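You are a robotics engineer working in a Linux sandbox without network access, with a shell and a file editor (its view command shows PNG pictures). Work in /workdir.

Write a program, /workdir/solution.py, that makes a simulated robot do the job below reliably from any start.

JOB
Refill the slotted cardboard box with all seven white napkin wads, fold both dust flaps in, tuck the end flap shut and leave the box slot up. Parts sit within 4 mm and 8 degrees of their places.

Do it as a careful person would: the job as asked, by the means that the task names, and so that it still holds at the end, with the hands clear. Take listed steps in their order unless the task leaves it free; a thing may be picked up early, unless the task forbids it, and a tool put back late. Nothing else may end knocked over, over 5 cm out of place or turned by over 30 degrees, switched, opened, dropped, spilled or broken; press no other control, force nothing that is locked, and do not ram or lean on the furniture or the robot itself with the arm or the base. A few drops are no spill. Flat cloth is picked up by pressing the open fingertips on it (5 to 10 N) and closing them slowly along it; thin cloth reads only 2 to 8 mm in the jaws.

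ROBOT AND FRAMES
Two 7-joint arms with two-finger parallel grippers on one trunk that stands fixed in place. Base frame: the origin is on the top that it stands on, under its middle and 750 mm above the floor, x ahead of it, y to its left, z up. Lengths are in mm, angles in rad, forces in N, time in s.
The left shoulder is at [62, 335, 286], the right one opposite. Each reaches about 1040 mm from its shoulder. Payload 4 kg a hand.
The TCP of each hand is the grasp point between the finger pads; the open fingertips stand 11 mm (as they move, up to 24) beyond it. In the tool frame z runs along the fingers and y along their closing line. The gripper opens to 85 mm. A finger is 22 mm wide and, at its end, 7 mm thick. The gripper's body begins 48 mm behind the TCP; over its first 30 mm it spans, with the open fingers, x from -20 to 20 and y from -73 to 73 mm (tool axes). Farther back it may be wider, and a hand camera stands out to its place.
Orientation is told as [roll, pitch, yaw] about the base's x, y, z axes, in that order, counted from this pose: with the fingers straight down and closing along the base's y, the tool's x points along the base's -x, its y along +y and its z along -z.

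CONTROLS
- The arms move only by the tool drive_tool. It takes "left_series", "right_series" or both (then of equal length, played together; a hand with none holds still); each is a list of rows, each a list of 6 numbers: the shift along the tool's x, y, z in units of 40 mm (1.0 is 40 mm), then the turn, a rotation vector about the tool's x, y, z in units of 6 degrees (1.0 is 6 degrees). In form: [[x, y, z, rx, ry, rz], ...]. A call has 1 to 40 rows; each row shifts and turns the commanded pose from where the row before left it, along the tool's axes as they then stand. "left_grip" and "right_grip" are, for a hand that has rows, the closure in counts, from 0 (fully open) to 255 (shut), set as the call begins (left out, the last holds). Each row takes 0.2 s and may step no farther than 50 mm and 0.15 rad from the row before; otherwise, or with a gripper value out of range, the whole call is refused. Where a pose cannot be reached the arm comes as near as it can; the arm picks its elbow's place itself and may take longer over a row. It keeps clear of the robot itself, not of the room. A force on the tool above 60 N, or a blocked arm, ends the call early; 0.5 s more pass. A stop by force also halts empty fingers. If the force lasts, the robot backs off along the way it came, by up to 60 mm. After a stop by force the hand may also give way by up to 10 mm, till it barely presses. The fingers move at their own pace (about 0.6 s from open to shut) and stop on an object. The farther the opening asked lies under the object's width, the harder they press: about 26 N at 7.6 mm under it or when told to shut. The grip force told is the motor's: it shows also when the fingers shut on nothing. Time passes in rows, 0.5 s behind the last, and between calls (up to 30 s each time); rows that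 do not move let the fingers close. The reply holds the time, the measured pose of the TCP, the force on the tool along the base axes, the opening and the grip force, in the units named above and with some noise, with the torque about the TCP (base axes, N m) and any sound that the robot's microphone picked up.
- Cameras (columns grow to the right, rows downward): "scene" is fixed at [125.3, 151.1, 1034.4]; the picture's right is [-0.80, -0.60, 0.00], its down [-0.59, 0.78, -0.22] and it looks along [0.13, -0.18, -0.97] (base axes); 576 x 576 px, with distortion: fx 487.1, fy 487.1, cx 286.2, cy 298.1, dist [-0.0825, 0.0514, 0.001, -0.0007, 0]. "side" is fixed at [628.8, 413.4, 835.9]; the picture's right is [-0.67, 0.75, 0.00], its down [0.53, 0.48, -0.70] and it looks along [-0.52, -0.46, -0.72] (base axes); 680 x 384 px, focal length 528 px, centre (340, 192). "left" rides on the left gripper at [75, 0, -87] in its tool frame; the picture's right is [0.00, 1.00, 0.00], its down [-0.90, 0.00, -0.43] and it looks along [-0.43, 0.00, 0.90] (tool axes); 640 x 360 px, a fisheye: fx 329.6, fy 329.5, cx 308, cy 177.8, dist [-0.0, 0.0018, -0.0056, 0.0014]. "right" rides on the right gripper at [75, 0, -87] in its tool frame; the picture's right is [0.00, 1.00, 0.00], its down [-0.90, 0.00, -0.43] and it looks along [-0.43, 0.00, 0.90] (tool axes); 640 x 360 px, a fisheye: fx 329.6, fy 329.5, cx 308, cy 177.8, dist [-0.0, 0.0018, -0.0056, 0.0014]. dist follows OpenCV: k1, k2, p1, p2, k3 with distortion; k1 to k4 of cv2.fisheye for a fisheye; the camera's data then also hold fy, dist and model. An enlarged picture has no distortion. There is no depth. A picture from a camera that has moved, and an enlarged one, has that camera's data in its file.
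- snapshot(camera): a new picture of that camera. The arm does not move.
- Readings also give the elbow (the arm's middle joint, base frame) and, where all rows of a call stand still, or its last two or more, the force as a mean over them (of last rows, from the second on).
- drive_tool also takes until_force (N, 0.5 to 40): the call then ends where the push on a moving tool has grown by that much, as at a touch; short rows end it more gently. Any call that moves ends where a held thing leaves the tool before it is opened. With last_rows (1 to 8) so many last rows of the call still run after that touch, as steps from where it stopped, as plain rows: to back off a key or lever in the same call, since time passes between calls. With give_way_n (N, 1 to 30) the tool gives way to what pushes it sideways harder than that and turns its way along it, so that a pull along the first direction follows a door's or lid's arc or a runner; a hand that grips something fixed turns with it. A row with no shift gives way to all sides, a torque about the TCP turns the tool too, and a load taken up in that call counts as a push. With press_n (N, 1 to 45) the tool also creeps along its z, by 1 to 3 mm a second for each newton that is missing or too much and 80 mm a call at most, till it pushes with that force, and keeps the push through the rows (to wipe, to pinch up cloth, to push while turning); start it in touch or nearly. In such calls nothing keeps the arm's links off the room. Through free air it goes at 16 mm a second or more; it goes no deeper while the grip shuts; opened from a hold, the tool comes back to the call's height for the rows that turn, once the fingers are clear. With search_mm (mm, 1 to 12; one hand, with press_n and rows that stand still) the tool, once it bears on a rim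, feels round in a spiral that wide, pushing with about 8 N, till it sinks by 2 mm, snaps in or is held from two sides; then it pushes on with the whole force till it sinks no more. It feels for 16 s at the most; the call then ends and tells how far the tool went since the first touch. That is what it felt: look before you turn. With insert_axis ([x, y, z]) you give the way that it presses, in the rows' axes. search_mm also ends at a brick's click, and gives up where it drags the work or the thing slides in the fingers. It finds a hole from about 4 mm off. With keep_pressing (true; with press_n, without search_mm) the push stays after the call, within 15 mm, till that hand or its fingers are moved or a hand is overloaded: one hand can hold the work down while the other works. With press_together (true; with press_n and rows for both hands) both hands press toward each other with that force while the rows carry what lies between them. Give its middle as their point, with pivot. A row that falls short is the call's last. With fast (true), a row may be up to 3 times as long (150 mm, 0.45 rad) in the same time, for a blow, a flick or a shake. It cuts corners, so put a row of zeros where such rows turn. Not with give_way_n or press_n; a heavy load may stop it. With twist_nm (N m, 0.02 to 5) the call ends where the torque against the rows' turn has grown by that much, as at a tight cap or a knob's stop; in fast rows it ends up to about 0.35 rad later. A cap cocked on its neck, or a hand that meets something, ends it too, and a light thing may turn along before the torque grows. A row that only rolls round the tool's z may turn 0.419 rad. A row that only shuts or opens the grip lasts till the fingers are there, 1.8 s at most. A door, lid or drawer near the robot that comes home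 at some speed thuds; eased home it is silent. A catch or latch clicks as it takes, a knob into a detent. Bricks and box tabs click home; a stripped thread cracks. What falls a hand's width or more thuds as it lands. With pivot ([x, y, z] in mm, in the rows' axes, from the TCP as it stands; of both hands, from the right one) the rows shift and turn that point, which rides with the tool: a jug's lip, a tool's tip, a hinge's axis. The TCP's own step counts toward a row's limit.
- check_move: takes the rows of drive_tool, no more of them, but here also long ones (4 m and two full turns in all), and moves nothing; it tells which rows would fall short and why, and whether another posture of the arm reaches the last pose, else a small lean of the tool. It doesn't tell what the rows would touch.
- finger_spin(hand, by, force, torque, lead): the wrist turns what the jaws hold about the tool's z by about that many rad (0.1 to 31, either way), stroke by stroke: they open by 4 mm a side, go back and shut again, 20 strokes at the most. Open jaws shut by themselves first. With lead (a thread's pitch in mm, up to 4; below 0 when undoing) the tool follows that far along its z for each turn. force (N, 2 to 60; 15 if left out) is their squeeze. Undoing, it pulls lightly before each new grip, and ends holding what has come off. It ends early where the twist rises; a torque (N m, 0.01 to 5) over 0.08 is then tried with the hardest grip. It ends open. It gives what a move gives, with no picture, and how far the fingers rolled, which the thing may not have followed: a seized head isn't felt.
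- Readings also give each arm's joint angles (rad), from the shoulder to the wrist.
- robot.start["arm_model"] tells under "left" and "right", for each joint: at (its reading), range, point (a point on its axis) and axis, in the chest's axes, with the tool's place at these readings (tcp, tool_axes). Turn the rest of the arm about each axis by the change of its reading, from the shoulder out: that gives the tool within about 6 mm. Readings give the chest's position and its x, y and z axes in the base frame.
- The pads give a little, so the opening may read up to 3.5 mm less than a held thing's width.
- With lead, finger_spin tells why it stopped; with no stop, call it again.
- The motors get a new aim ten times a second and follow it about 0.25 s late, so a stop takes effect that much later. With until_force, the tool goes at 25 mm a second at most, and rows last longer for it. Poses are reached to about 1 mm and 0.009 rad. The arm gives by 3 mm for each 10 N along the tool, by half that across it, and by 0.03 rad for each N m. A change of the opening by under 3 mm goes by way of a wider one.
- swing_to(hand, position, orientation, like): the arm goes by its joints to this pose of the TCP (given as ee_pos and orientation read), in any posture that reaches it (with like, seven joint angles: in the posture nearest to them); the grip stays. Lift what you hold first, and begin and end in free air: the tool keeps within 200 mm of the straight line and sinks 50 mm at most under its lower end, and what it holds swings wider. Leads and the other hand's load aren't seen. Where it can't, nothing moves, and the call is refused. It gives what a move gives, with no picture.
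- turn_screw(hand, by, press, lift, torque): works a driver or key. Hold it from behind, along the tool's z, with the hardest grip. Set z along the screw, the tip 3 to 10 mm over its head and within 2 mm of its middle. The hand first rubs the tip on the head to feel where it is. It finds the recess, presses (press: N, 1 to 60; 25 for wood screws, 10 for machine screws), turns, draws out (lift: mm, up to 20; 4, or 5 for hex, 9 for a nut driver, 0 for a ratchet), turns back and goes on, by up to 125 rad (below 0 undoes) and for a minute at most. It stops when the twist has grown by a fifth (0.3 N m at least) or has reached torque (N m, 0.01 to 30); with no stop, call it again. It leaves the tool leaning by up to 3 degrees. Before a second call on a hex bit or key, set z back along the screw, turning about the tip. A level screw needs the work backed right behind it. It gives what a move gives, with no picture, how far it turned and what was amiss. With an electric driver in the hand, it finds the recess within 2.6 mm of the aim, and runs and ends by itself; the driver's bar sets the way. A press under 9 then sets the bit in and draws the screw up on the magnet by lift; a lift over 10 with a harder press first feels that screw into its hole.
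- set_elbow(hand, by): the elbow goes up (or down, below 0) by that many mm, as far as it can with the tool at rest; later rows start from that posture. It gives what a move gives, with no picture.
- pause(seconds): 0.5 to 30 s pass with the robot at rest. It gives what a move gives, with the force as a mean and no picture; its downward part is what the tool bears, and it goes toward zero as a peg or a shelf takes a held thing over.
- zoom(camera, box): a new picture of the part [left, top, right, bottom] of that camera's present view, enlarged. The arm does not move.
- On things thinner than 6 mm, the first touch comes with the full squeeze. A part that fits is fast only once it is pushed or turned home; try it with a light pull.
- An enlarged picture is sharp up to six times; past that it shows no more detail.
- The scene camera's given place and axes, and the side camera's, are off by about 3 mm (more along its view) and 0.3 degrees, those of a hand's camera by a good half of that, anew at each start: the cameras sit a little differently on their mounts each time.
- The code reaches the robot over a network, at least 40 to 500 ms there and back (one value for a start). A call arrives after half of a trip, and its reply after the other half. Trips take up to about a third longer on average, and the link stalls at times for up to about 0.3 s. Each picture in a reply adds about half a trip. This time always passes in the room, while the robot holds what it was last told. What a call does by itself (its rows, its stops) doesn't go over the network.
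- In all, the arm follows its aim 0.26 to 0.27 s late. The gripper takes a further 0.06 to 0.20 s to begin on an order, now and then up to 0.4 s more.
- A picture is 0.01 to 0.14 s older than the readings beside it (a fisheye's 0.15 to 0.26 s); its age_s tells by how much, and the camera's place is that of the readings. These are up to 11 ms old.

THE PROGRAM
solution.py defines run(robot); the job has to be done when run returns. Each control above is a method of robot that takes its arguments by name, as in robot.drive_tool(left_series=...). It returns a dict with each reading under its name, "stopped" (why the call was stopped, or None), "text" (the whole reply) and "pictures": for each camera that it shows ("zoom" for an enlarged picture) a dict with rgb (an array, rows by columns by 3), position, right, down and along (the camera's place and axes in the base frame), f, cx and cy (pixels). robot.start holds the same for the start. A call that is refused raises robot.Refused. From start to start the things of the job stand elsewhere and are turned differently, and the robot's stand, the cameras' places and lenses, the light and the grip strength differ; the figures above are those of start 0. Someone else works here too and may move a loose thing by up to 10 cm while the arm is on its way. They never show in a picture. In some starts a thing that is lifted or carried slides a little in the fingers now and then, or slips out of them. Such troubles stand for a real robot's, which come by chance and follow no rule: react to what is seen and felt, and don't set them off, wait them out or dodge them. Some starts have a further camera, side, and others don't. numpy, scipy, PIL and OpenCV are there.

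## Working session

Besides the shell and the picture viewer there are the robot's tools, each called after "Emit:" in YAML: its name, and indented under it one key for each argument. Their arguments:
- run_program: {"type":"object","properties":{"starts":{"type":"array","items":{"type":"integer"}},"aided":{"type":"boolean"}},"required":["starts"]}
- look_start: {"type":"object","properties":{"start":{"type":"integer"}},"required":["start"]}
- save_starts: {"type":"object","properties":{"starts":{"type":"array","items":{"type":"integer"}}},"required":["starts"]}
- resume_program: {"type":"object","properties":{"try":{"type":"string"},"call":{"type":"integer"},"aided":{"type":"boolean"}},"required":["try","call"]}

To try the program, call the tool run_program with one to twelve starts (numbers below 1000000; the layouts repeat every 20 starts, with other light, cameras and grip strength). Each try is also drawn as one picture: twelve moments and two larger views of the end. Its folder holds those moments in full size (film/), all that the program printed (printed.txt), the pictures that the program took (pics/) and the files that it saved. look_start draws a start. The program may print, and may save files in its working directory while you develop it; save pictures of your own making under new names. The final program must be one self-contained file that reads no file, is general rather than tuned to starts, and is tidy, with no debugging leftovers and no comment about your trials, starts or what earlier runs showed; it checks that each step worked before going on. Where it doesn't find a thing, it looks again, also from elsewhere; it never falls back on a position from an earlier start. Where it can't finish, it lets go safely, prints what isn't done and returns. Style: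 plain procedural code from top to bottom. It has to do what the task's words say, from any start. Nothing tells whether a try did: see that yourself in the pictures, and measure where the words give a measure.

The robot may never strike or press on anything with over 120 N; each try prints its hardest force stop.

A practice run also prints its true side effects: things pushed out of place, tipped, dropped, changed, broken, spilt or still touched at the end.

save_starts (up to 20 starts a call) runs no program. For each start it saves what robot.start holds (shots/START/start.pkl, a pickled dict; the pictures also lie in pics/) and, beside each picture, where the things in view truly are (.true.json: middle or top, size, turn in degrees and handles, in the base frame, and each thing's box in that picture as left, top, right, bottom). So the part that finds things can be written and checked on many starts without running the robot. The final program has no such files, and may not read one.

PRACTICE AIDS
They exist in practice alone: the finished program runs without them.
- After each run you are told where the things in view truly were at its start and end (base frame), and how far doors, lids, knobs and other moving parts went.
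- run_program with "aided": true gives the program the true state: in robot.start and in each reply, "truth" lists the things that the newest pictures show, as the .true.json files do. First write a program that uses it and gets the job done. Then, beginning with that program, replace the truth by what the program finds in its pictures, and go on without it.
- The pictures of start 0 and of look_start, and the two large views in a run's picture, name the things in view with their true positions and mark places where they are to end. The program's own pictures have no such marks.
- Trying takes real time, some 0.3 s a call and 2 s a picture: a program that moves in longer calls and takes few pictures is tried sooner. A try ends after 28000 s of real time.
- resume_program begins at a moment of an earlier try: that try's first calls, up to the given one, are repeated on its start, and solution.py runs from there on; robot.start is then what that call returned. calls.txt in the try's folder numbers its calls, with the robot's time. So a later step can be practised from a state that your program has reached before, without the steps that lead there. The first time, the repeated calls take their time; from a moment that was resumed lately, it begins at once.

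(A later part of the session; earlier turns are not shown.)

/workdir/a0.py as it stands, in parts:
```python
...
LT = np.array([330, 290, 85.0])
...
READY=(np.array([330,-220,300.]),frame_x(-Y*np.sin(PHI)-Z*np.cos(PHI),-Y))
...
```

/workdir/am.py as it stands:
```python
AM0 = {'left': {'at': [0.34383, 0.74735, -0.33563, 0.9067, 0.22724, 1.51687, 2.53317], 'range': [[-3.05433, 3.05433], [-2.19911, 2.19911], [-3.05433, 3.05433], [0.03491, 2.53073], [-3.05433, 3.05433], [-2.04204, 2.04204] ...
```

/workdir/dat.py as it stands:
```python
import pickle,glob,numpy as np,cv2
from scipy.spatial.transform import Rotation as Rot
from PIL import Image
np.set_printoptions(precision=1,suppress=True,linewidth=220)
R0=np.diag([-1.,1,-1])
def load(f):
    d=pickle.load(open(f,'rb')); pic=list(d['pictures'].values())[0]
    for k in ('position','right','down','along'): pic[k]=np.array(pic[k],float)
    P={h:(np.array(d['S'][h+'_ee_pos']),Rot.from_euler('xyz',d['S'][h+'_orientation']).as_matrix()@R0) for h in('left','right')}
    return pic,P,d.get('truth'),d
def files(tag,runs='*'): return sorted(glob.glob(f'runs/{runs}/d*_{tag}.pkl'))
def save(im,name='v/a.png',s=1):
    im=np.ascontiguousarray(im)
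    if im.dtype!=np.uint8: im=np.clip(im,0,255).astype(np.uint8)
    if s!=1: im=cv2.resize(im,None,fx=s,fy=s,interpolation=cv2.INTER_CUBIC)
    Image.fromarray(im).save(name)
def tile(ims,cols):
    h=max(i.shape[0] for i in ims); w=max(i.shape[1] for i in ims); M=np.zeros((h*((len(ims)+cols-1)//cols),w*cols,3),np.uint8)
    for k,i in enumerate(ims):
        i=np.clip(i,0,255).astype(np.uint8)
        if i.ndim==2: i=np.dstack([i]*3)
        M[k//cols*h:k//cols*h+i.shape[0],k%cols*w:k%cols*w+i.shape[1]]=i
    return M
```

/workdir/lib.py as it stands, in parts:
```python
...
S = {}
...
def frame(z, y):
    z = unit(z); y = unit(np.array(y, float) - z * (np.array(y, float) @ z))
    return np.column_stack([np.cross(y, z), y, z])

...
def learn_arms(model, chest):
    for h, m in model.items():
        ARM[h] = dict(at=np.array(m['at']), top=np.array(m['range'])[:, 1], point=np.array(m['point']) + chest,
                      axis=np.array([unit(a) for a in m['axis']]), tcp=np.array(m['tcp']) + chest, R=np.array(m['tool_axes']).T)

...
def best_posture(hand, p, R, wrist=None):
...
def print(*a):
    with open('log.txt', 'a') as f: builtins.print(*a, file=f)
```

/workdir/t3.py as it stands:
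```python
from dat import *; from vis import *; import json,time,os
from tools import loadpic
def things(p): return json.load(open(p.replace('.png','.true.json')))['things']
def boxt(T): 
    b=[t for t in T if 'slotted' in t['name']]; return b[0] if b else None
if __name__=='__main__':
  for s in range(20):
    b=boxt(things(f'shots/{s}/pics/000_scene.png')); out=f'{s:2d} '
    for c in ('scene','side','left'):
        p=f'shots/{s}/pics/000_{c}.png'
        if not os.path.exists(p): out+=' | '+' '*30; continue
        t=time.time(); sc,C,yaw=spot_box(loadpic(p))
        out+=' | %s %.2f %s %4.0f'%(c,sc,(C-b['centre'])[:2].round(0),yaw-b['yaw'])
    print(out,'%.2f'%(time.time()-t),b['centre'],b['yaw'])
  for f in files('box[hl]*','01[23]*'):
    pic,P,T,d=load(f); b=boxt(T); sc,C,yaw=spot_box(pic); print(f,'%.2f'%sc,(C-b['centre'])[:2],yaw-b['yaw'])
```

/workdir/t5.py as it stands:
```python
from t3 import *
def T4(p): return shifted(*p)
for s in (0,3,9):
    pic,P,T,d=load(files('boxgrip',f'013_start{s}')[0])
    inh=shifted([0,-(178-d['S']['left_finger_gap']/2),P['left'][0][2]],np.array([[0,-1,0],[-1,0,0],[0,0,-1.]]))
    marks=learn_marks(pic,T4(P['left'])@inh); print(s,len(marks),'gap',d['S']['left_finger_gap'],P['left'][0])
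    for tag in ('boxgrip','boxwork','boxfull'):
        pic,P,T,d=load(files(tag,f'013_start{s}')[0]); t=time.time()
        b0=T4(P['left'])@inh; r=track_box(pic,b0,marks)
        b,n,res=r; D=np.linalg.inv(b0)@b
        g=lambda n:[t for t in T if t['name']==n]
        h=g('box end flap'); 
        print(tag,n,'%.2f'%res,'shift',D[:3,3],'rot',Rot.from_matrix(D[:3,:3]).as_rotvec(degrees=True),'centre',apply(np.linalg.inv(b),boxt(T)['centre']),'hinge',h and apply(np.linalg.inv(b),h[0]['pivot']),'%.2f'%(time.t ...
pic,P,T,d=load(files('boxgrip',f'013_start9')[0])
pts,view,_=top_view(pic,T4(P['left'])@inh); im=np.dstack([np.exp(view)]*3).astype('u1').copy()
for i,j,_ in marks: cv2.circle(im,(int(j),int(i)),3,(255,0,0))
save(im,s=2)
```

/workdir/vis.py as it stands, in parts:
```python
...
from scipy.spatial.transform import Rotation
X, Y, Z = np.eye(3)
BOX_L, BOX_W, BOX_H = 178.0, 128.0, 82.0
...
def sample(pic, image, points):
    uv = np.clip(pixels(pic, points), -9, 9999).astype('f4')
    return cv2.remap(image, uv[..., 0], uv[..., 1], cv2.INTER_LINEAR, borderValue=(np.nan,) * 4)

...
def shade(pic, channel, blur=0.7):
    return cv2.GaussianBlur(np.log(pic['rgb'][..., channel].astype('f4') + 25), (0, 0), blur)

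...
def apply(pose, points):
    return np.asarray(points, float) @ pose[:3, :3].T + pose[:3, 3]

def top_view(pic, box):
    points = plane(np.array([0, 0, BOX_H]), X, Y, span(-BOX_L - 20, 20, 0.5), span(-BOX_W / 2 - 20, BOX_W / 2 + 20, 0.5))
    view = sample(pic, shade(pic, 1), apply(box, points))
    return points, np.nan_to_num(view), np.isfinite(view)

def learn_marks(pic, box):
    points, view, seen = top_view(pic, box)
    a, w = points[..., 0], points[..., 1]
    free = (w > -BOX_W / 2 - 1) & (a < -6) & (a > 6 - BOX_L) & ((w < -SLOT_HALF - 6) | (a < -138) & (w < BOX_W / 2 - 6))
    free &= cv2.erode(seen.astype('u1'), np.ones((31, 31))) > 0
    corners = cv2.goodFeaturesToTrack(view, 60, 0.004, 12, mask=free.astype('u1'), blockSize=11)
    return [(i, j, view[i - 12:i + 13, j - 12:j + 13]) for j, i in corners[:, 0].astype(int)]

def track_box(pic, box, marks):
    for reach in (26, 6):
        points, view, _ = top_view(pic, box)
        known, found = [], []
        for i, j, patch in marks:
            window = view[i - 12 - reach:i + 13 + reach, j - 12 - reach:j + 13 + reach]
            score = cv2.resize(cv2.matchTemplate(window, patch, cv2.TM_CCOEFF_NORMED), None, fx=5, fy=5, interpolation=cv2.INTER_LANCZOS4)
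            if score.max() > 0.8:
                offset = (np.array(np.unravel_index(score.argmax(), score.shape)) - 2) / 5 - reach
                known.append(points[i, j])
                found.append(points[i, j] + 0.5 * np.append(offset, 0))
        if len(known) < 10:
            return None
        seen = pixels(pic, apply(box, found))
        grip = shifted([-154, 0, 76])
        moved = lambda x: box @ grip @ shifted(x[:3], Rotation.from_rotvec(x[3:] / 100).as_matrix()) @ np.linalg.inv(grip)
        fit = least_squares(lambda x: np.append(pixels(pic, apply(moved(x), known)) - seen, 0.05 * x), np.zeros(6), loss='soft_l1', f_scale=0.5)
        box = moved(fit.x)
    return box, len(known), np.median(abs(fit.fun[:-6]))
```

View /workdir/v/a.png

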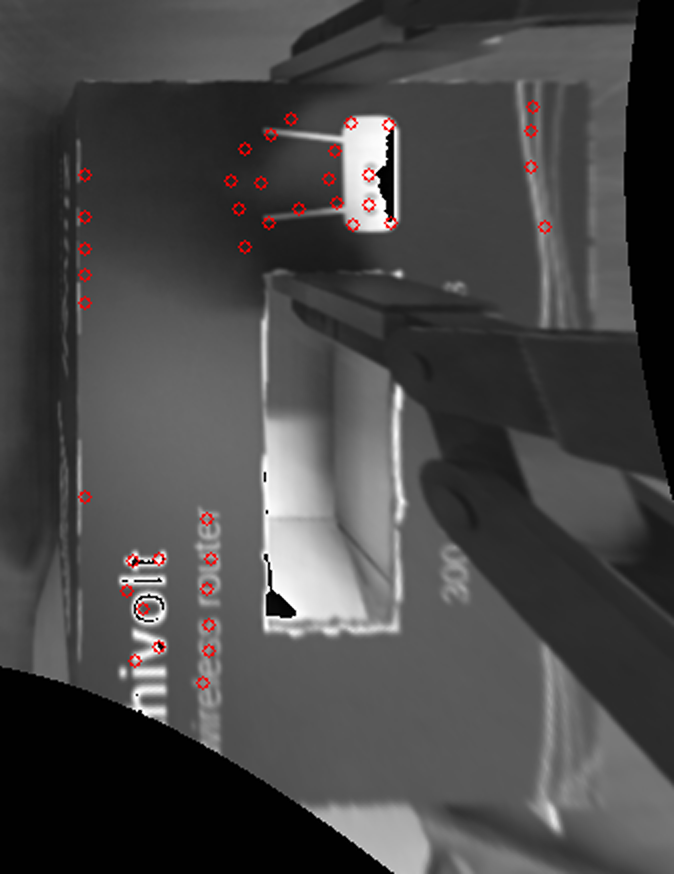

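```bash
cd /workdir && python3 - <<'EOF'
import re
s=open('vis.py').read()
s=s.replace("view = sample(pic, shade(pic, 1), apply(box, points))\n    return points, np.nan_to_num(view), np.isfinite(view)","view = sample(pic, shade(pic, 1) - shade(pic, 1, 5), apply(box, points))\n    return points, np.nan_to_num(view), np.isfinite(view)")
s=s.replace("60, 0.004, 12","60, 0.01, 10")
s=s.replace("        box = moved(fit.x)\n","        box = moved(fit.x)\n        if DBG: print(np.c_[np.array(known)[:,:2],(np.array(found)-known)[:,:2],fit.fun[:-6].reshape(-1,2)].T)\n").replace("X, Y, Z = np.eye(3)","X, Y, Z = np.eye(3); DBG=[]")
open('vis.py','w').write(s)
EOF
sed -i "s/t=time.time()$/t=time.time(); DBG[:]=[1]*(s==3 and tag=='boxfull')/; s/np.exp(view)/np.clip(128+200*view,0,255)/" t5.py; python3 t5.py; grep -E "boxfull|mouth" runs/013_start3/log.txt
```

```text
0 25 gap 47.8 [182.3 146.2  90.5]
boxgrip 25 0.00 shift [-0.  0.  0.] rot [ 0. -0.  0.] centre [-88.8  -0.   41.1] hinge [0.4 0.1 2.3] 0.04
boxwork 24 0.04 shift [ 0.4 -0.4  0. ] rot [ 0.1 -0.  -0. ] centre [-89.3   0.7  40.9] hinge [0.5 0.6 2.4] 0.04
boxfull 24 0.04 shift [ 0.5 -0.3  0.2] rot [ 0.  -0.1  0. ] centre [-89.7   0.4  41.7] hinge [-0.1  0.6  2.8] 0.05
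3 28 gap 48.1 [232.5 145.4  90.6]
boxgrip 28 0.00 shift [0. 0. 0.] rot [ 0.  0. -0.] centre [-88.5  -0.1  41. ] hinge [ 0.5 -0.   2. ] 0.04
boxwork 28 0.01 shift [-0.6  0.  -0.3] rot [-0.1 -0.1  0. ] centre [-88.4  -0.6  41.6] hinge [ 0.5 -0.3  2.3] 0.05
[[ -45.5 -148.5 -142.5  -58.   -57.5  -36.   -33.   -51.  -160.5 -166.5  -40.   -51.  -166.  -143.5  -48.   -53.5 -142.   -41.   -67.5 -167.5  -62.   -34.5  -26.5 -146.5 -154.  -153.  -159.5 -147. ]
 [ -49.     2.5    2.5  -44.5  -51.5  -44.5  -51.   -53.     2.5    3.   -50.   -43.5  -17.5  -17.   -32.5  -32.    15.5  -32.5  -32.    15.5  -31.5  -32.5  -34.    11.5   11.    52.5   51.5   54. ]
 [  -2.9   -0.7   -0.8   -3.    -3.    -2.7   -2.7   -3.     0.2    0.3   -2.7   -3.     0.4   -0.9   -2.8   -2.8   -0.8   -2.8   -2.9    0.5   -2.9   -2.5   -2.3   -0.8   -0.3    0.4   -1.4    2.9]
 [  -0.3   -1.1   -0.6   -0.3   -0.5   -0.2   -0.3   -0.4   -1.3   -1.2   -0.2   -0.2   -0.9   -0.8    0.2    0.2   -0.7    0.4    0.    -1.1    0.1    0.4    0.4   -0.6   -1.1   -0.9   -1.5   -0.1]
 [   0.5   -0.4   -0.2    0.3    1.     0.1    0.5    0.9    0.7    0.3    0.7    0.     1.1    0.3   -0.9   -0.8   -0.7   -1.2   -0.6    0.5   -0.8   -1.    -0.9   -0.9   -0.2    0.4   -3.9    5.9]
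 [   0.7    0.2   -0.7    0.7    1.4    0.3    0.6    1.1    0.3   -0.1    0.4    0.4    0.3    0.4   -0.6   -0.7   -0.5   -1.    -0.3   -0.5   -0.5   -1.    -1.    -0.8   -0.1    0.2    0.7   -0.4]]
[[ -45.5 -148.5 -142.5  -58.   -57.5  -36.   -33.   -51.  -160.5 -166.5  -40.   -51.  -166.  -143.5  -48.   -53.5 -142.   -41.   -67.5 -167.5  -62.   -34.5  -26.5 -146.5 -154.  -153.  -159.5 -147. ]
 [ -49.     2.5    2.5  -44.5  -51.5  -44.5  -51.   -53.     2.5    3.   -50.   -43.5  -17.5  -17.   -32.5  -32.    15.5  -32.5  -32.    15.5  -31.5  -32.5  -34.    11.5   11.    52.5   51.5   54. ]
 [   0.2    0.    -0.1    0.2    0.3    0.1    0.2    0.4    0.2    0.2    0.2    0.1    0.4    0.    -0.5   -0.4   -0.2   -0.5   -0.2    0.1   -0.3   -0.5   -0.5   -0.2    0.     0.3   -1.3    0.1]
 [  -0.3   -0.1    0.3   -0.3   -0.6   -0.2   -0.3   -0.5   -0.1   -0.1   -0.3   -0.2   -0.1   -0.1    0.3    0.2    0.3    0.4    0.1    0.2    0.2    0.5    0.5    0.4    0.    -0.1   -0.4   -0.1]
 [   0.4   -0.    -0.3    0.4    0.7    0.2    0.3    0.8    0.5    0.5    0.4    0.2    1.1    0.    -1.    -0.8   -0.5   -1.    -0.5    0.3   -0.7   -1.    -1.    -0.5   -0.     0.6   -2.8    0.2]
 [   0.6    0.2   -0.7    0.7    1.4    0.4    0.6    1.1    0.2    0.2    0.6    0.4    0.3    0.3   -0.7   -0.5   -0.6   -0.9   -0.3   -0.4   -0.5   -1.1   -1.1   -0.8   -0.    -0.     0.5   -0. ]]
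boxfull 28 0.51 shift [2.3 2.5 1.4] rot [ 1.9 -1.9 -0.8] centre [-89.   -3.4  44.8] hinge [ 0.1 -4.3  6. ] 0.05
9 22 gap 48.0 [233.   94.8  90.7]
boxgrip 22 0.00 shift [0. 0. 0.] rot [-0.  0.  0.] centre [-89.   -0.7  41.1] hinge [ 1.1 -0.5  2.3] 0.04
boxwork 22 0.01 shift [ 0.6 -0.   0.6] rot [ 0.4 -0.   0. ] centre [-89.2  -0.8  40.9] hinge [-0.1 -0.8  2. ] 0.05
boxfull 22 0.03 shift [ 2.1 -0.5  0.3] rot [ 0.2 -1.1 -0.2] centre [-89.   -1.   41.5] hinge [-0.2 -0.3  2.8] 0.05
  LOOK boxfull t=224 box [283.0, 228.0, 105.0] yaw 52.0 tilt 52 inhand [  1. -66.  48.] {'tu': 45.1, 'fr': 107.5, 're': 107.5, 'bo': 64.8}
  LOOK mouth t=227 box [283.0, 228.0, 105.0] yaw 52.0 tilt 52 inhand [  1. -66.  48.] {'tu': 45.0, 'fr': 107.4, 'bo': 64.8, 're': 107.4}
```

```bash
cd /workdir && python3 -c "
from dat import *
a=load(files('boxwork','013_start3')[0])[0]; b=load(files('boxfull','013_start3')[0])[0]
print({k:v for k,v in a.items() if k!='rgb'}); print({k:v for k,v in b.items() if k!='rgb'})
f=lambda p:255*(p['rgb'][...,1]/255.)**.6
save(np.dstack([f(a),f(b),f(b)])[40:,:440],s=3)
"
```

```text
{'position': array([310.7, 388.6, 141.3]), 'right': array([ 0.4,  0.5, -0.8]), 'down': array([ 0.9, -0.3,  0.3]), 'along': array([-0.1, -0.8, -0.6]), 'f': 329.6, 'cx': 308.0, 'cy': 177.8, 'fy': 329.5, 'dist': array([-0.,  0., -0.,  0.]), 'model': 'fisheye', 'age_s': 0.218}
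{'position': array([310.7, 388.3, 141.5]), 'right': array([ 0.4,  0.5, -0.8]), 'down': array([ 0.9, -0.3,  0.3]), 'along': array([-0.1, -0.8, -0.6]), 'f': 329.6, 'cx': 308.0, 'cy': 177.8, 'fy': 329.5, 'dist': array([-0.,  0., -0.,  0.]), 'model': 'fisheye', 'age_s': 0.206}
```

View /workdir/v/a.png

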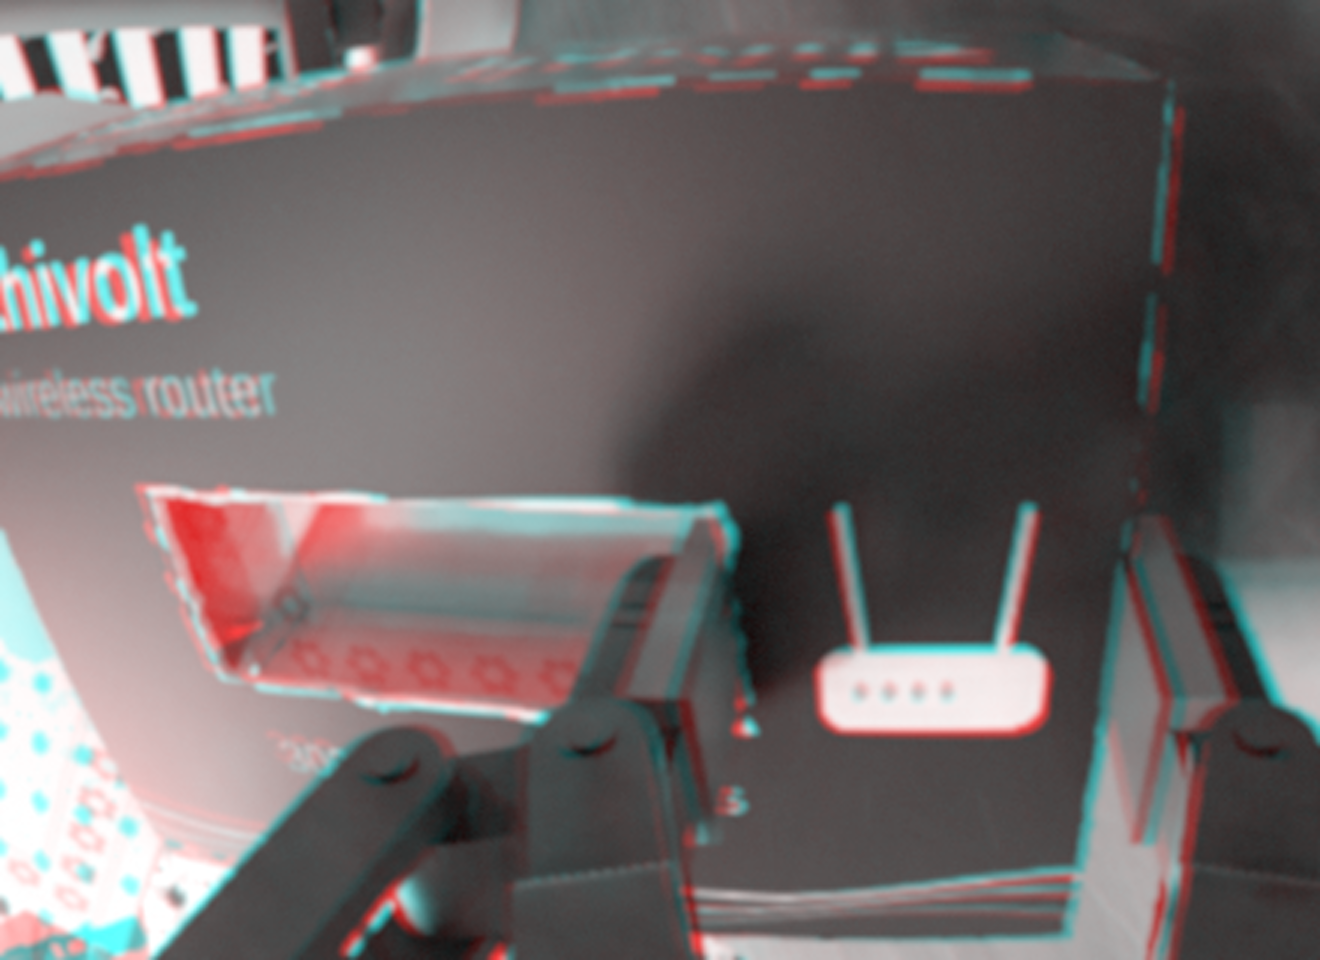

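```bash
cd /workdir && python3 -c "
from dat import *
for s in (0,3,9):
  for t in ('boxgrip','boxwork','boxfull'):
    pic,P,T,d=load(files(t,'013_start%d'%s)[0]); S=d['S']; print(s,t,S['left_finger_gap'],S['left_grasp_force'],S['left_ft_force'],S['left_torque'],S['left_ee_pos'],pic['rgb'].shape)
a=load(files('boxwork','013_start3')[0])[0]; b=load(files('boxfull','013_start3')[0])[0]
g=lambda p:(255*(p['rgb'][...,1]/255.)**.5).astype('u1')
A,B=g(a),g(b)
pts=cv2.goodFeaturesToTrack(A,150,0.005,12)
q,ok,err=cv2.calcOpticalFlowPyrLK(A,B,pts,None,winSize=(17,17))
im=cv2.resize(np.dstack([A]*3),None,fx=2.5,fy=2.5)
for p,r,e in zip(pts[:,0],q[:,0],err[:,0]):
    if e<14: cv2.arrowedLine(im,tuple((p*2.5).astype(int)),tuple((p*2.5+(r-p)*12).astype(int)),(255,0,0),2)
save(im)
"
```

```text
0 boxgrip 47.8 25.3 [0.0, -0.2, 0.3] [0.0, 0.03, 0.01] [182.3, 146.2, 90.5] (360, 640, 3)
0 boxwork 47.8 25.7 [-0.8, -0.2, -0.9] [0.06, -0.05, -0.03] [330.3, 289.4, 85.8] (360, 640, 3)
0 boxfull 47.8 26.3 [0.4, 0.1, -1.8] [0.12, -0.09, -0.01] [330.2, 289.2, 85.3] (360, 640, 3)
3 boxgrip 48.1 33.4 [0.0, -0.2, 0.6] [-0.01, 0.0, 0.02] [232.5, 145.4, 90.6] (360, 640, 3)
3 boxwork 48.1 33.3 [0.8, 1.1, -1.1] [0.03, -0.05, 0.0] [331.0, 290.4, 85.9] (360, 640, 3)
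3 boxfull 45.6 31.7 [0.4, -0.9, -1.0] [0.12, -0.09, 0.02] [331.0, 290.4, 85.3] (360, 640, 3)
9 boxgrip 48.0 42.4 [0.0, 0.6, 0.7] [0.08, -0.07, 0.0] [233.0, 94.8, 90.7] (360, 640, 3)
9 boxwork 48.0 42.8 [-1.2, 0.2, -0.1] [0.06, -0.06, 0.02] [330.7, 289.3, 84.9] (360, 640, 3)
9 boxfull 48.0 42.2 [-0.8, -0.2, -2.1] [0.09, -0.1, -0.02] [330.8, 289.3, 84.5] (360, 640, 3)
```

View /workdir/v/a.png

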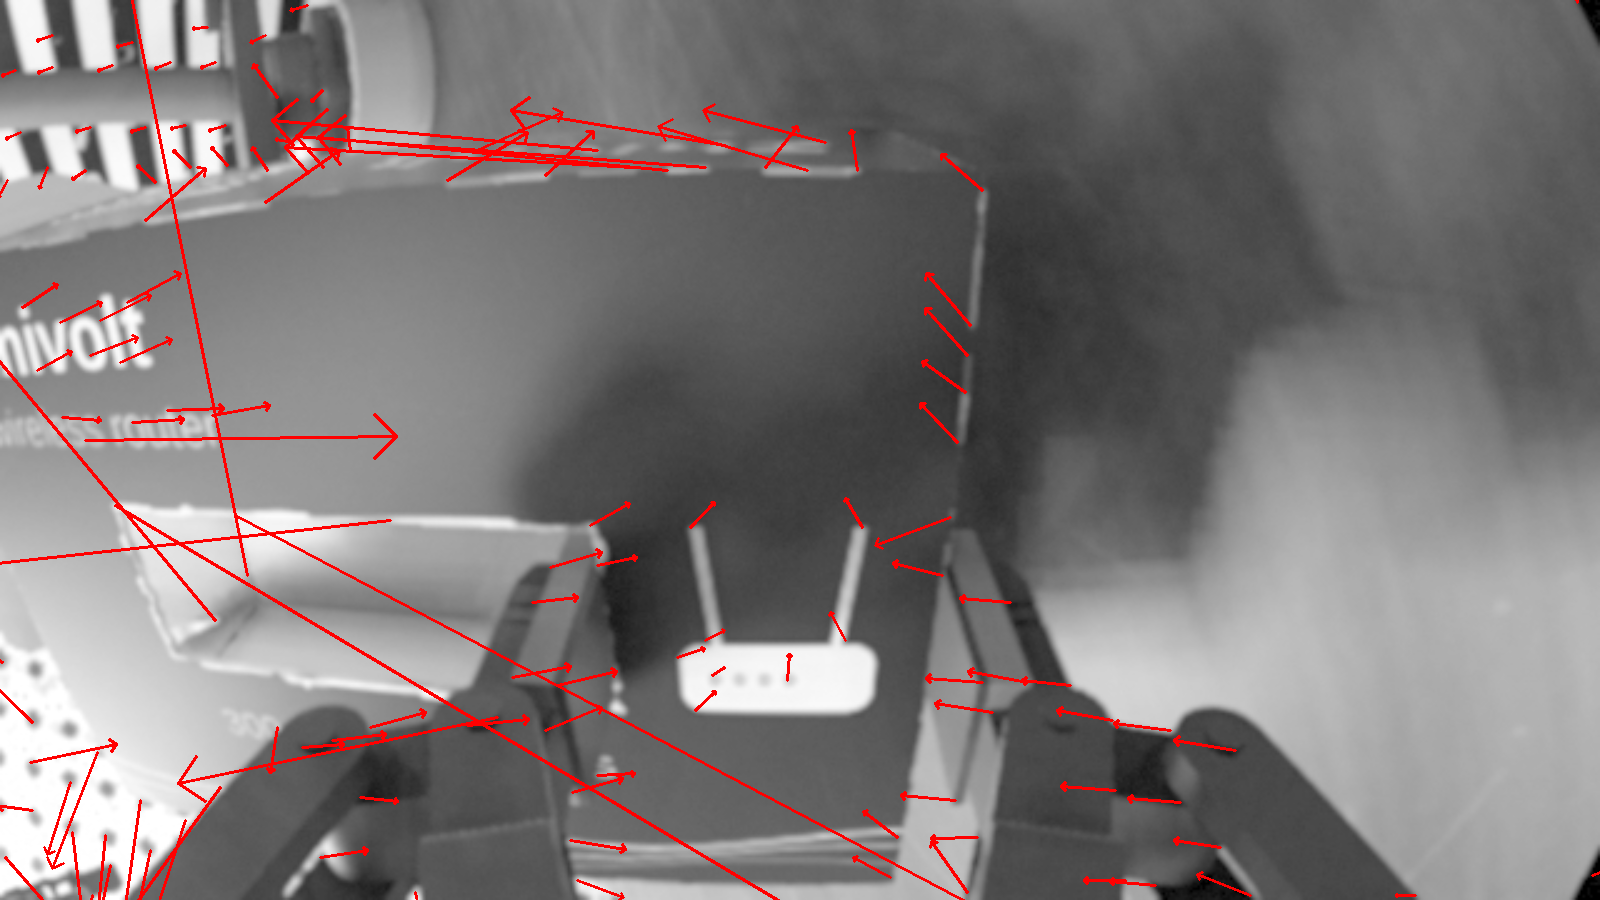

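```bash
cd /workdir && python3 - <<'EOF'
exec(open('am.py').read()); exec(open('lib.py').read().split('import builtins')[0]); exec(open('a0.py').read().split('def run')[0])
learn_arms(AM0,np.array([0.1,0.1,285.5]))
print(best_posture('right',*READY,-1).round(2), best_posture('left',LT,frame(-N,-A)).round(2))
import pickle
for s in range(20):
    d=pickle.load(open(f'shots/{s}/start.pkl','rb'))
    print(s,d['left_ee_pos'],d['left_orientation'],np.round(d['left_joint angles'],1),'|',d['right_ee_pos'],d['right_orientation'],np.round(d['right_joint angles'],1),d['chest position'])
print(d.keys()); print(d['arm_model']['right'].keys())
EOF
grep -v LOOK runs/013_start0/log.txt | cut -c1-260 | head -40
```

```text
[ 0.27  0.33 -0.72  1.76 -2.62 -1.69  0.46] [-0.35  0.83  0.    1.89 -0.46  1.24 -1.81]
0 [584.4, 55.6, 270.9] [0.0, -0.002, 0.002] [ 0.3  0.7 -0.3  0.9  0.2  1.5  2.5] | [465.2, -281.1, 288.2] [0.0, 0.0, 0.0] [-0.7  0.6 -1.3  1.6  0.6  1.4  2.5] [0.1, 0.1, 285.5]
1 [459.7, -7.6, 381.2] [0.0, 0.0, 0.0] [ 0.6  0.5 -0.2  0.9  0.1  1.7  2.4] | [467.3, -505.8, 336.2] [-0.002, -0.002, 0.0] [ 0.1  0.4  0.8  1.4 -0.3  1.5 -2.5] [0.1, 0.1, 285.5]
2 [459.9, -2.0, 381.1] [-0.002, 0.0, 0.002] [ 0.6  0.5 -0.2  0.9  0.1  1.7  2.4] | [540.4, -487.8, 274.9] [0.0, -0.002, 0.002] [ 0.2  0.6  0.9  1.3 -0.4  1.4 -2.5] [-0.0, -0.2, 285.8]
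3 [369.3, 71.6, 358.6] [-0.002, 0.0, 0.0] [ 0.5  0.2 -0.3  1.4  0.1  1.5  2.4] | [390.5, -243.2, 370.4] [0.0, -0.002, 0.0] [ 2.2 -0.5  1.4  1.6  0.5  1.6  2.3] [0.2, -0.0, 285.7]
4 [457.5, 45.9, 365.3] [0.0, 0.0, 0.0] [ 0.6  0.4 -0.1  1.1  0.   1.6  2.5] | [446.9, -457.2, 297.9] [0.0, 0.0, 0.0] [ 0.3  0.3  0.9  1.6 -0.2  1.3 -2.6] [-0.0, -0.0, 285.8]
5 [459.1, -24.2, 380.6] [0.0, 0.0, 0.0] [ 0.6  0.6 -0.2  0.9  0.1  1.7  2.4] | [411.9, -507.9, 362.7] [0.0, 0.0, 0.0] [ 0.   0.2  0.6  1.5 -0.1  1.5 -2.5] [-0.0, -0.1, 286.0]
6 [454.4, -70.6, 380.8] [0.0, 0.0, 0.0] [ 0.8  0.7  0.1  0.7 -0.1  1.8  2.4] | [425.9, -438.6, 288.4] [0.0, 0.0, 0.002] [ 0.7  0.5  1.4  1.7 -0.5  1.4 -2.3] [0.1, 0.0, 285.6]
7 [454.1, 72.4, 364.6] [-0.002, 0.0, 0.002] [ 0.4  0.4 -0.3  1.2  0.1  1.6  2.5] | [397.5, -371.1, 353.1] [0.0, -0.001, 0.0] [ 1.9 -0.6  1.3  1.7  0.6  1.7  2.5] [0.0, -0.1, 285.8]
8 [456.5, 54.9, 376.7] [0.0, 0.0, 0.0] [ 0.4  0.4 -0.3  1.1  0.1  1.6  2.4] | [415.1, -351.0, 335.3] [0.0, -0.002, 0.0] [ 2.  -0.7  1.3  1.7  0.7  1.6  2.4] [0.1, -0.0, 285.9]
9 [453.3, -77.5, 374.5] [0.0, 0.0, 0.002] [ 0.7  0.7 -0.2  0.7  0.1  1.8  2.3] | [405.5, -614.4, 320.0] [0.0, 0.0, 0.0] [-0.5  0.3  0.3  1.4 -0.1  1.4 -2.4] [-0.2, 0.3, 285.7]
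10 [543.0, 24.4, 306.0] [0.0, 0.0, 0.0] [ 0.4  0.7 -0.3  0.9  0.2  1.6  2.5] | [380.3, -482.2, 359.3] [0.0, 0.0, 0.002] [ 0.   0.1  0.5  1.6 -0.   1.5 -2.6] [-0.1, 0.1, 285.8]
11 [538.4, 73.6, 318.9] [-0.002, 0.0, 0.004] [ 0.3  0.6 -0.5  1.   0.3  1.6  2.5] | [504.6, -438.2, 339.7] [0.0, -0.002, 0.002] [ 0.4  0.5  1.1  1.3 -0.4  1.6 -2.5] [0.1, 0.0, 285.9]
12 [543.3, 16.9, 303.6] [0.0, 0.0, 0.0] [ 0.5  0.7 -0.3  0.9  0.2  1.6  2.5] | [439.5, -447.1, 296.7] [0.002, 0.0, 0.0] [ 0.5  0.3  1.   1.7 -0.3  1.3 -2.5] [-0.0, 0.0, 285.9]
13 [453.1, 76.9, 376.5] [0.0, 0.0, 0.0] [ 0.4  0.4 -0.3  1.2  0.1  1.6  2.5] | [438.6, -396.1, 294.9] [0.0, 0.0, 0.0] [ 0.6  0.3  1.   1.7 -0.2  1.3 -2.7] [-0.1, -0.0, 285.8]
14 [459.8, -10.4, 381.0] [0.0, 0.0, 0.0] [ 0.6  0.5 -0.2  0.9  0.1  1.7  2.4] | [430.9, -616.7, 279.3] [0.0, 0.0, 0.0] [-0.5  0.4  0.3  1.4 -0.1  1.3 -2.4] [0.0, -0.1, 285.7]
15 [458.8, -29.5, 373.1] [0.0, 0.0, 0.0] [ 0.8  0.6  0.1  0.9 -0.1  1.7  2.5] | [394.8, -373.7, 341.4] [0.0, 0.0, 0.0] [ 1.9 -0.6  1.3  1.7  0.6  1.6  2.5] [0.2, 0.1, 285.9]
16 [459.3, -18.6, 364.7] [0.0, 0.0, 0.0] [ 0.8  0.5  0.1  0.9 -0.   1.7  2.4] | [479.6, -413.9, 301.5] [0.0, -0.001, 0.002] [ 0.5  0.4  1.1  1.6 -0.4  1.4 -2.5] [0.3, -0.1, 285.8]
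17 [542.9, 22.7, 279.4] [0.0, 0.0, 0.0] [ 0.5  0.7 -0.1  1.   0.   1.5  2.5] | [416.5, -349.6, 336.3] [0.0, -0.002, 0.0] [ 2.  -0.7  1.3  1.7  0.7  1.6  2.4] [-0.0, -0.1, 285.8]
18 [543.3, 8.1, 309.4] [0.0, 0.0, 0.0] [ 0.5  0.7 -0.3  0.9  0.2  1.6  2.5] | [433.8, -453.0, 372.1] [0.0, 0.0, 0.0] [ 0.5  0.3  1.1  1.5 -0.3  1.6 -2.5] [0.0, -0.1, 285.9]
19 [543.4, -6.8, 316.9] [0.0, 0.0, 0.0] [ 0.6  0.7 -0.1  0.8  0.1  1.6  2.5] | [442.0, -568.9, 351.6] [0.0, 0.0, 0.0] [-0.1  0.4  0.7  1.3 -0.2  1.5 -2.4] [-0.1, -0.0, 285.7]
dict_keys(['stopped', 'text', 'time_s', 'left_ee_pos', 'left_orientation', 'left_ft_force', 'left_torque', 'left_finger_gap', 'left_grasp_force', 'left_joint angles', 'left_elbow', 'right_ee_pos', 'right_orientation', 'right_ft_force', 'right_torque', 'right_finger_gap', 'right_grasp_force', 'right_joint angles', 'right_elbow', 'chest position', 'chest axes', 'pictures', 'arm_model'])
dict_keys(['at', 'range', 'point', 'axis', 'slides', 'tcp', 'tool_axes'])
box [180.  81.   0.] [0.03 1.   0.  ] 7 [[388.0, -145.0, 61.0], [262.0, -149.0, 61.0], [136.0, -152.0, 61.0]] 92.0
l t=3.4 [212. 145. 211.] err 1.1 F [0.3, 0.7, 0.4] gap 70.5 q [0.3, -0.0, -0.6, 2.2, -0.0, 0.9, 2.3] elb [ 50. 341. 705.]  
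l t=5.5 [183. 146. 136.] err 1.3 F [-0.5, -0.1, 0.7] gap 70.5 q [0.4, 0.1, -0.6, 2.4, 0.2, 0.6, 2.0] elb [117. 312. 704.]  
l t=7.6 [182. 146.  90.] err 0.5 F [0.3, -0.6, 0.0] gap 70.5 q [0.6, 0.3, -0.5, 2.5, 0.4, 0.4, 1.8] elb [167. 271. 688.]  
l t=9.4 [182. 146.  90.] err 0.0 F [0.0, -0.2, 0.3] gap 47.8 q [0.6, 0.3, -0.5, 2.5, 0.4, 0.4, 1.8] elb [167. 271. 688.]  
l t=15.3 [330. 289.  86.] err 1.0 F [-0.8, -0.2, -0.9] gap 47.8 q [-1.1, 1.7, -1.6, 1.9, 0.8, 1.5, 3.0] elb [253. 703. 246.]  
r t=21.2 [ 604. -409.  358.] err 0.3 F [0.7, 0.1, -0.4] gap 85.1 q [-0.1, 0.1, -0.1, 2.1, -1.0, -0.3, 1.5] elb [ 100. -341.  705.]  
r t=26.5 [ 330. -220.  300.] err 0.4 F [1.1, -0.2, 0.8] gap 85.1 q [0.3, 0.3, -0.7, 1.7, -2.6, -1.7, 0.5] elb [ 196. -293.  684.]  
r t=29.0 [387. -68. 173.] err 2.0 F [-0.3, 0.4, -0.1] gap 23.5 q [0.6, 0.8, -0.6, 1.4, -2.5, -1.7, 0.3] elb [ 314. -161.  578.]  
r t=41.9 [238.  98. 356.] err 0.9 F [0.6, 0.1, 0.4] gap 8.3 q [-0.2, 1.2, -1.9, 1.8, -2.6, -0.8, 1.2] elb [ 432. -433.  454.]  
r t=204.7 [133. -77. 174.] err 1.1 F [-0.1, -0.1, -0.8] gap 24.5 q [0.9, 0.7, -0.7, 1.8, -2.8, -1.5, -0.3] elb [ 219. -126.  622.]  
r t=218.4 [239.  99. 354.] err 1.9 F [-0.2, 0.2, 0.9] gap 8.4 q [-0.2, 1.2, -1.9, 1.8, -2.5, -0.8, 1.2] elb [ 441. -428.  439.]  
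r t=229.5 [300. 151. 358.] err 0.7 F [0.7, -0.3, 1.2] gap 0.2 q [0.7, 0.9, -1.4, 0.9, -2.2, -1.9, 2.4] elb [ 318. -146.  562.]  
r t=247.0 [223. 210. 210.] err 1.9 F [0.3, -0.7, 0.7] gap 0.2 q [0.8, 1.0, -1.4, 1.2, -2.1, -1.6, 2.2] elb [325. -88. 503.]  heard: thud
r t=249.8 [258. 193. 287.] err 1.1 F [0.1, -0.5, 0.3] gap 0.2 q [0.7, 1.0, -1.4, 1.0, -2.2, -1.8, 2.3] elb [ 321. -109.  533.]  heard: thud
r t=264.8 [226. 151. 283.] err 2.6 F [-1.0, -0.8, -0.5] gap 11.7 q [0.6, 0.6, -1.2, 1.6, -2.3, -1.2, 0.6] elb [ 253. -222.  644.]  
r t=276.5 [254. 189. 220.] err 4.2 F [-2.6, -4.1, 9.1] gap 12.5 q [0.6, 0.7, -1.1, 1.6, -2.2, -1.1, 0.5] elb [ 278. -174.  608.]  
r t=278.8 [257. 194. 225.] err 3.6 F [-5.6, -8.9, 5.7] gap 13.3 q [0.7, 0.7, -1.1, 1.5, -2.2, -1.1, 0.6] elb [ 280. -171.  606.]  
r t=280.2 [259. 196. 224.] err 14.6 F [0.5, 0.3, 1.3] gap 11.5 q [0.7, 0.7, -1.1, 1.5, -2.2, -1.1, 0.6] elb [ 282. -166.  605.] stopped in row 4 (right hand): the force on the tool changed by as much as was asked; the commanded pose now lies on the row's line,
l t=290.5 [185. 148.  97.] err 3.4 F [-0.6, 0.2, -2.1] gap 47.8 q [-0.0, 0.7, -1.4, 2.5, 1.0, 0.8, 1.0] elb [321. 344. 614.]  
l t=292.1 [186. 148.  91.] err 5.9 F [0.5, -0.4, -0.8] gap 47.8 q [0.0, 0.7, -1.4, 2.5, 1.1, 0.8, 1.0] elb [325. 341. 613.] stopped in row 5 (left hand): the force on the tool changed by as much as was asked; the commanded pose now lies on the row's line, as f
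l t=293.5 [186. 148.  91.] err 0.0 F [-0.1, 0.2, 0.0] gap 65.9 q [0.0, 0.7, -1.4, 2.5, 1.1, 0.8, 1.0] elb [325. 341. 613.]  
l t=296.1 [231. 147. 239.] err 1.9 F [-0.5, 0.9, -0.7] gap 65.9 q [-0.4, 0.7, -1.9, 2.1, 0.7, 1.3, 1.4] elb [290. 450. 620.]  
```

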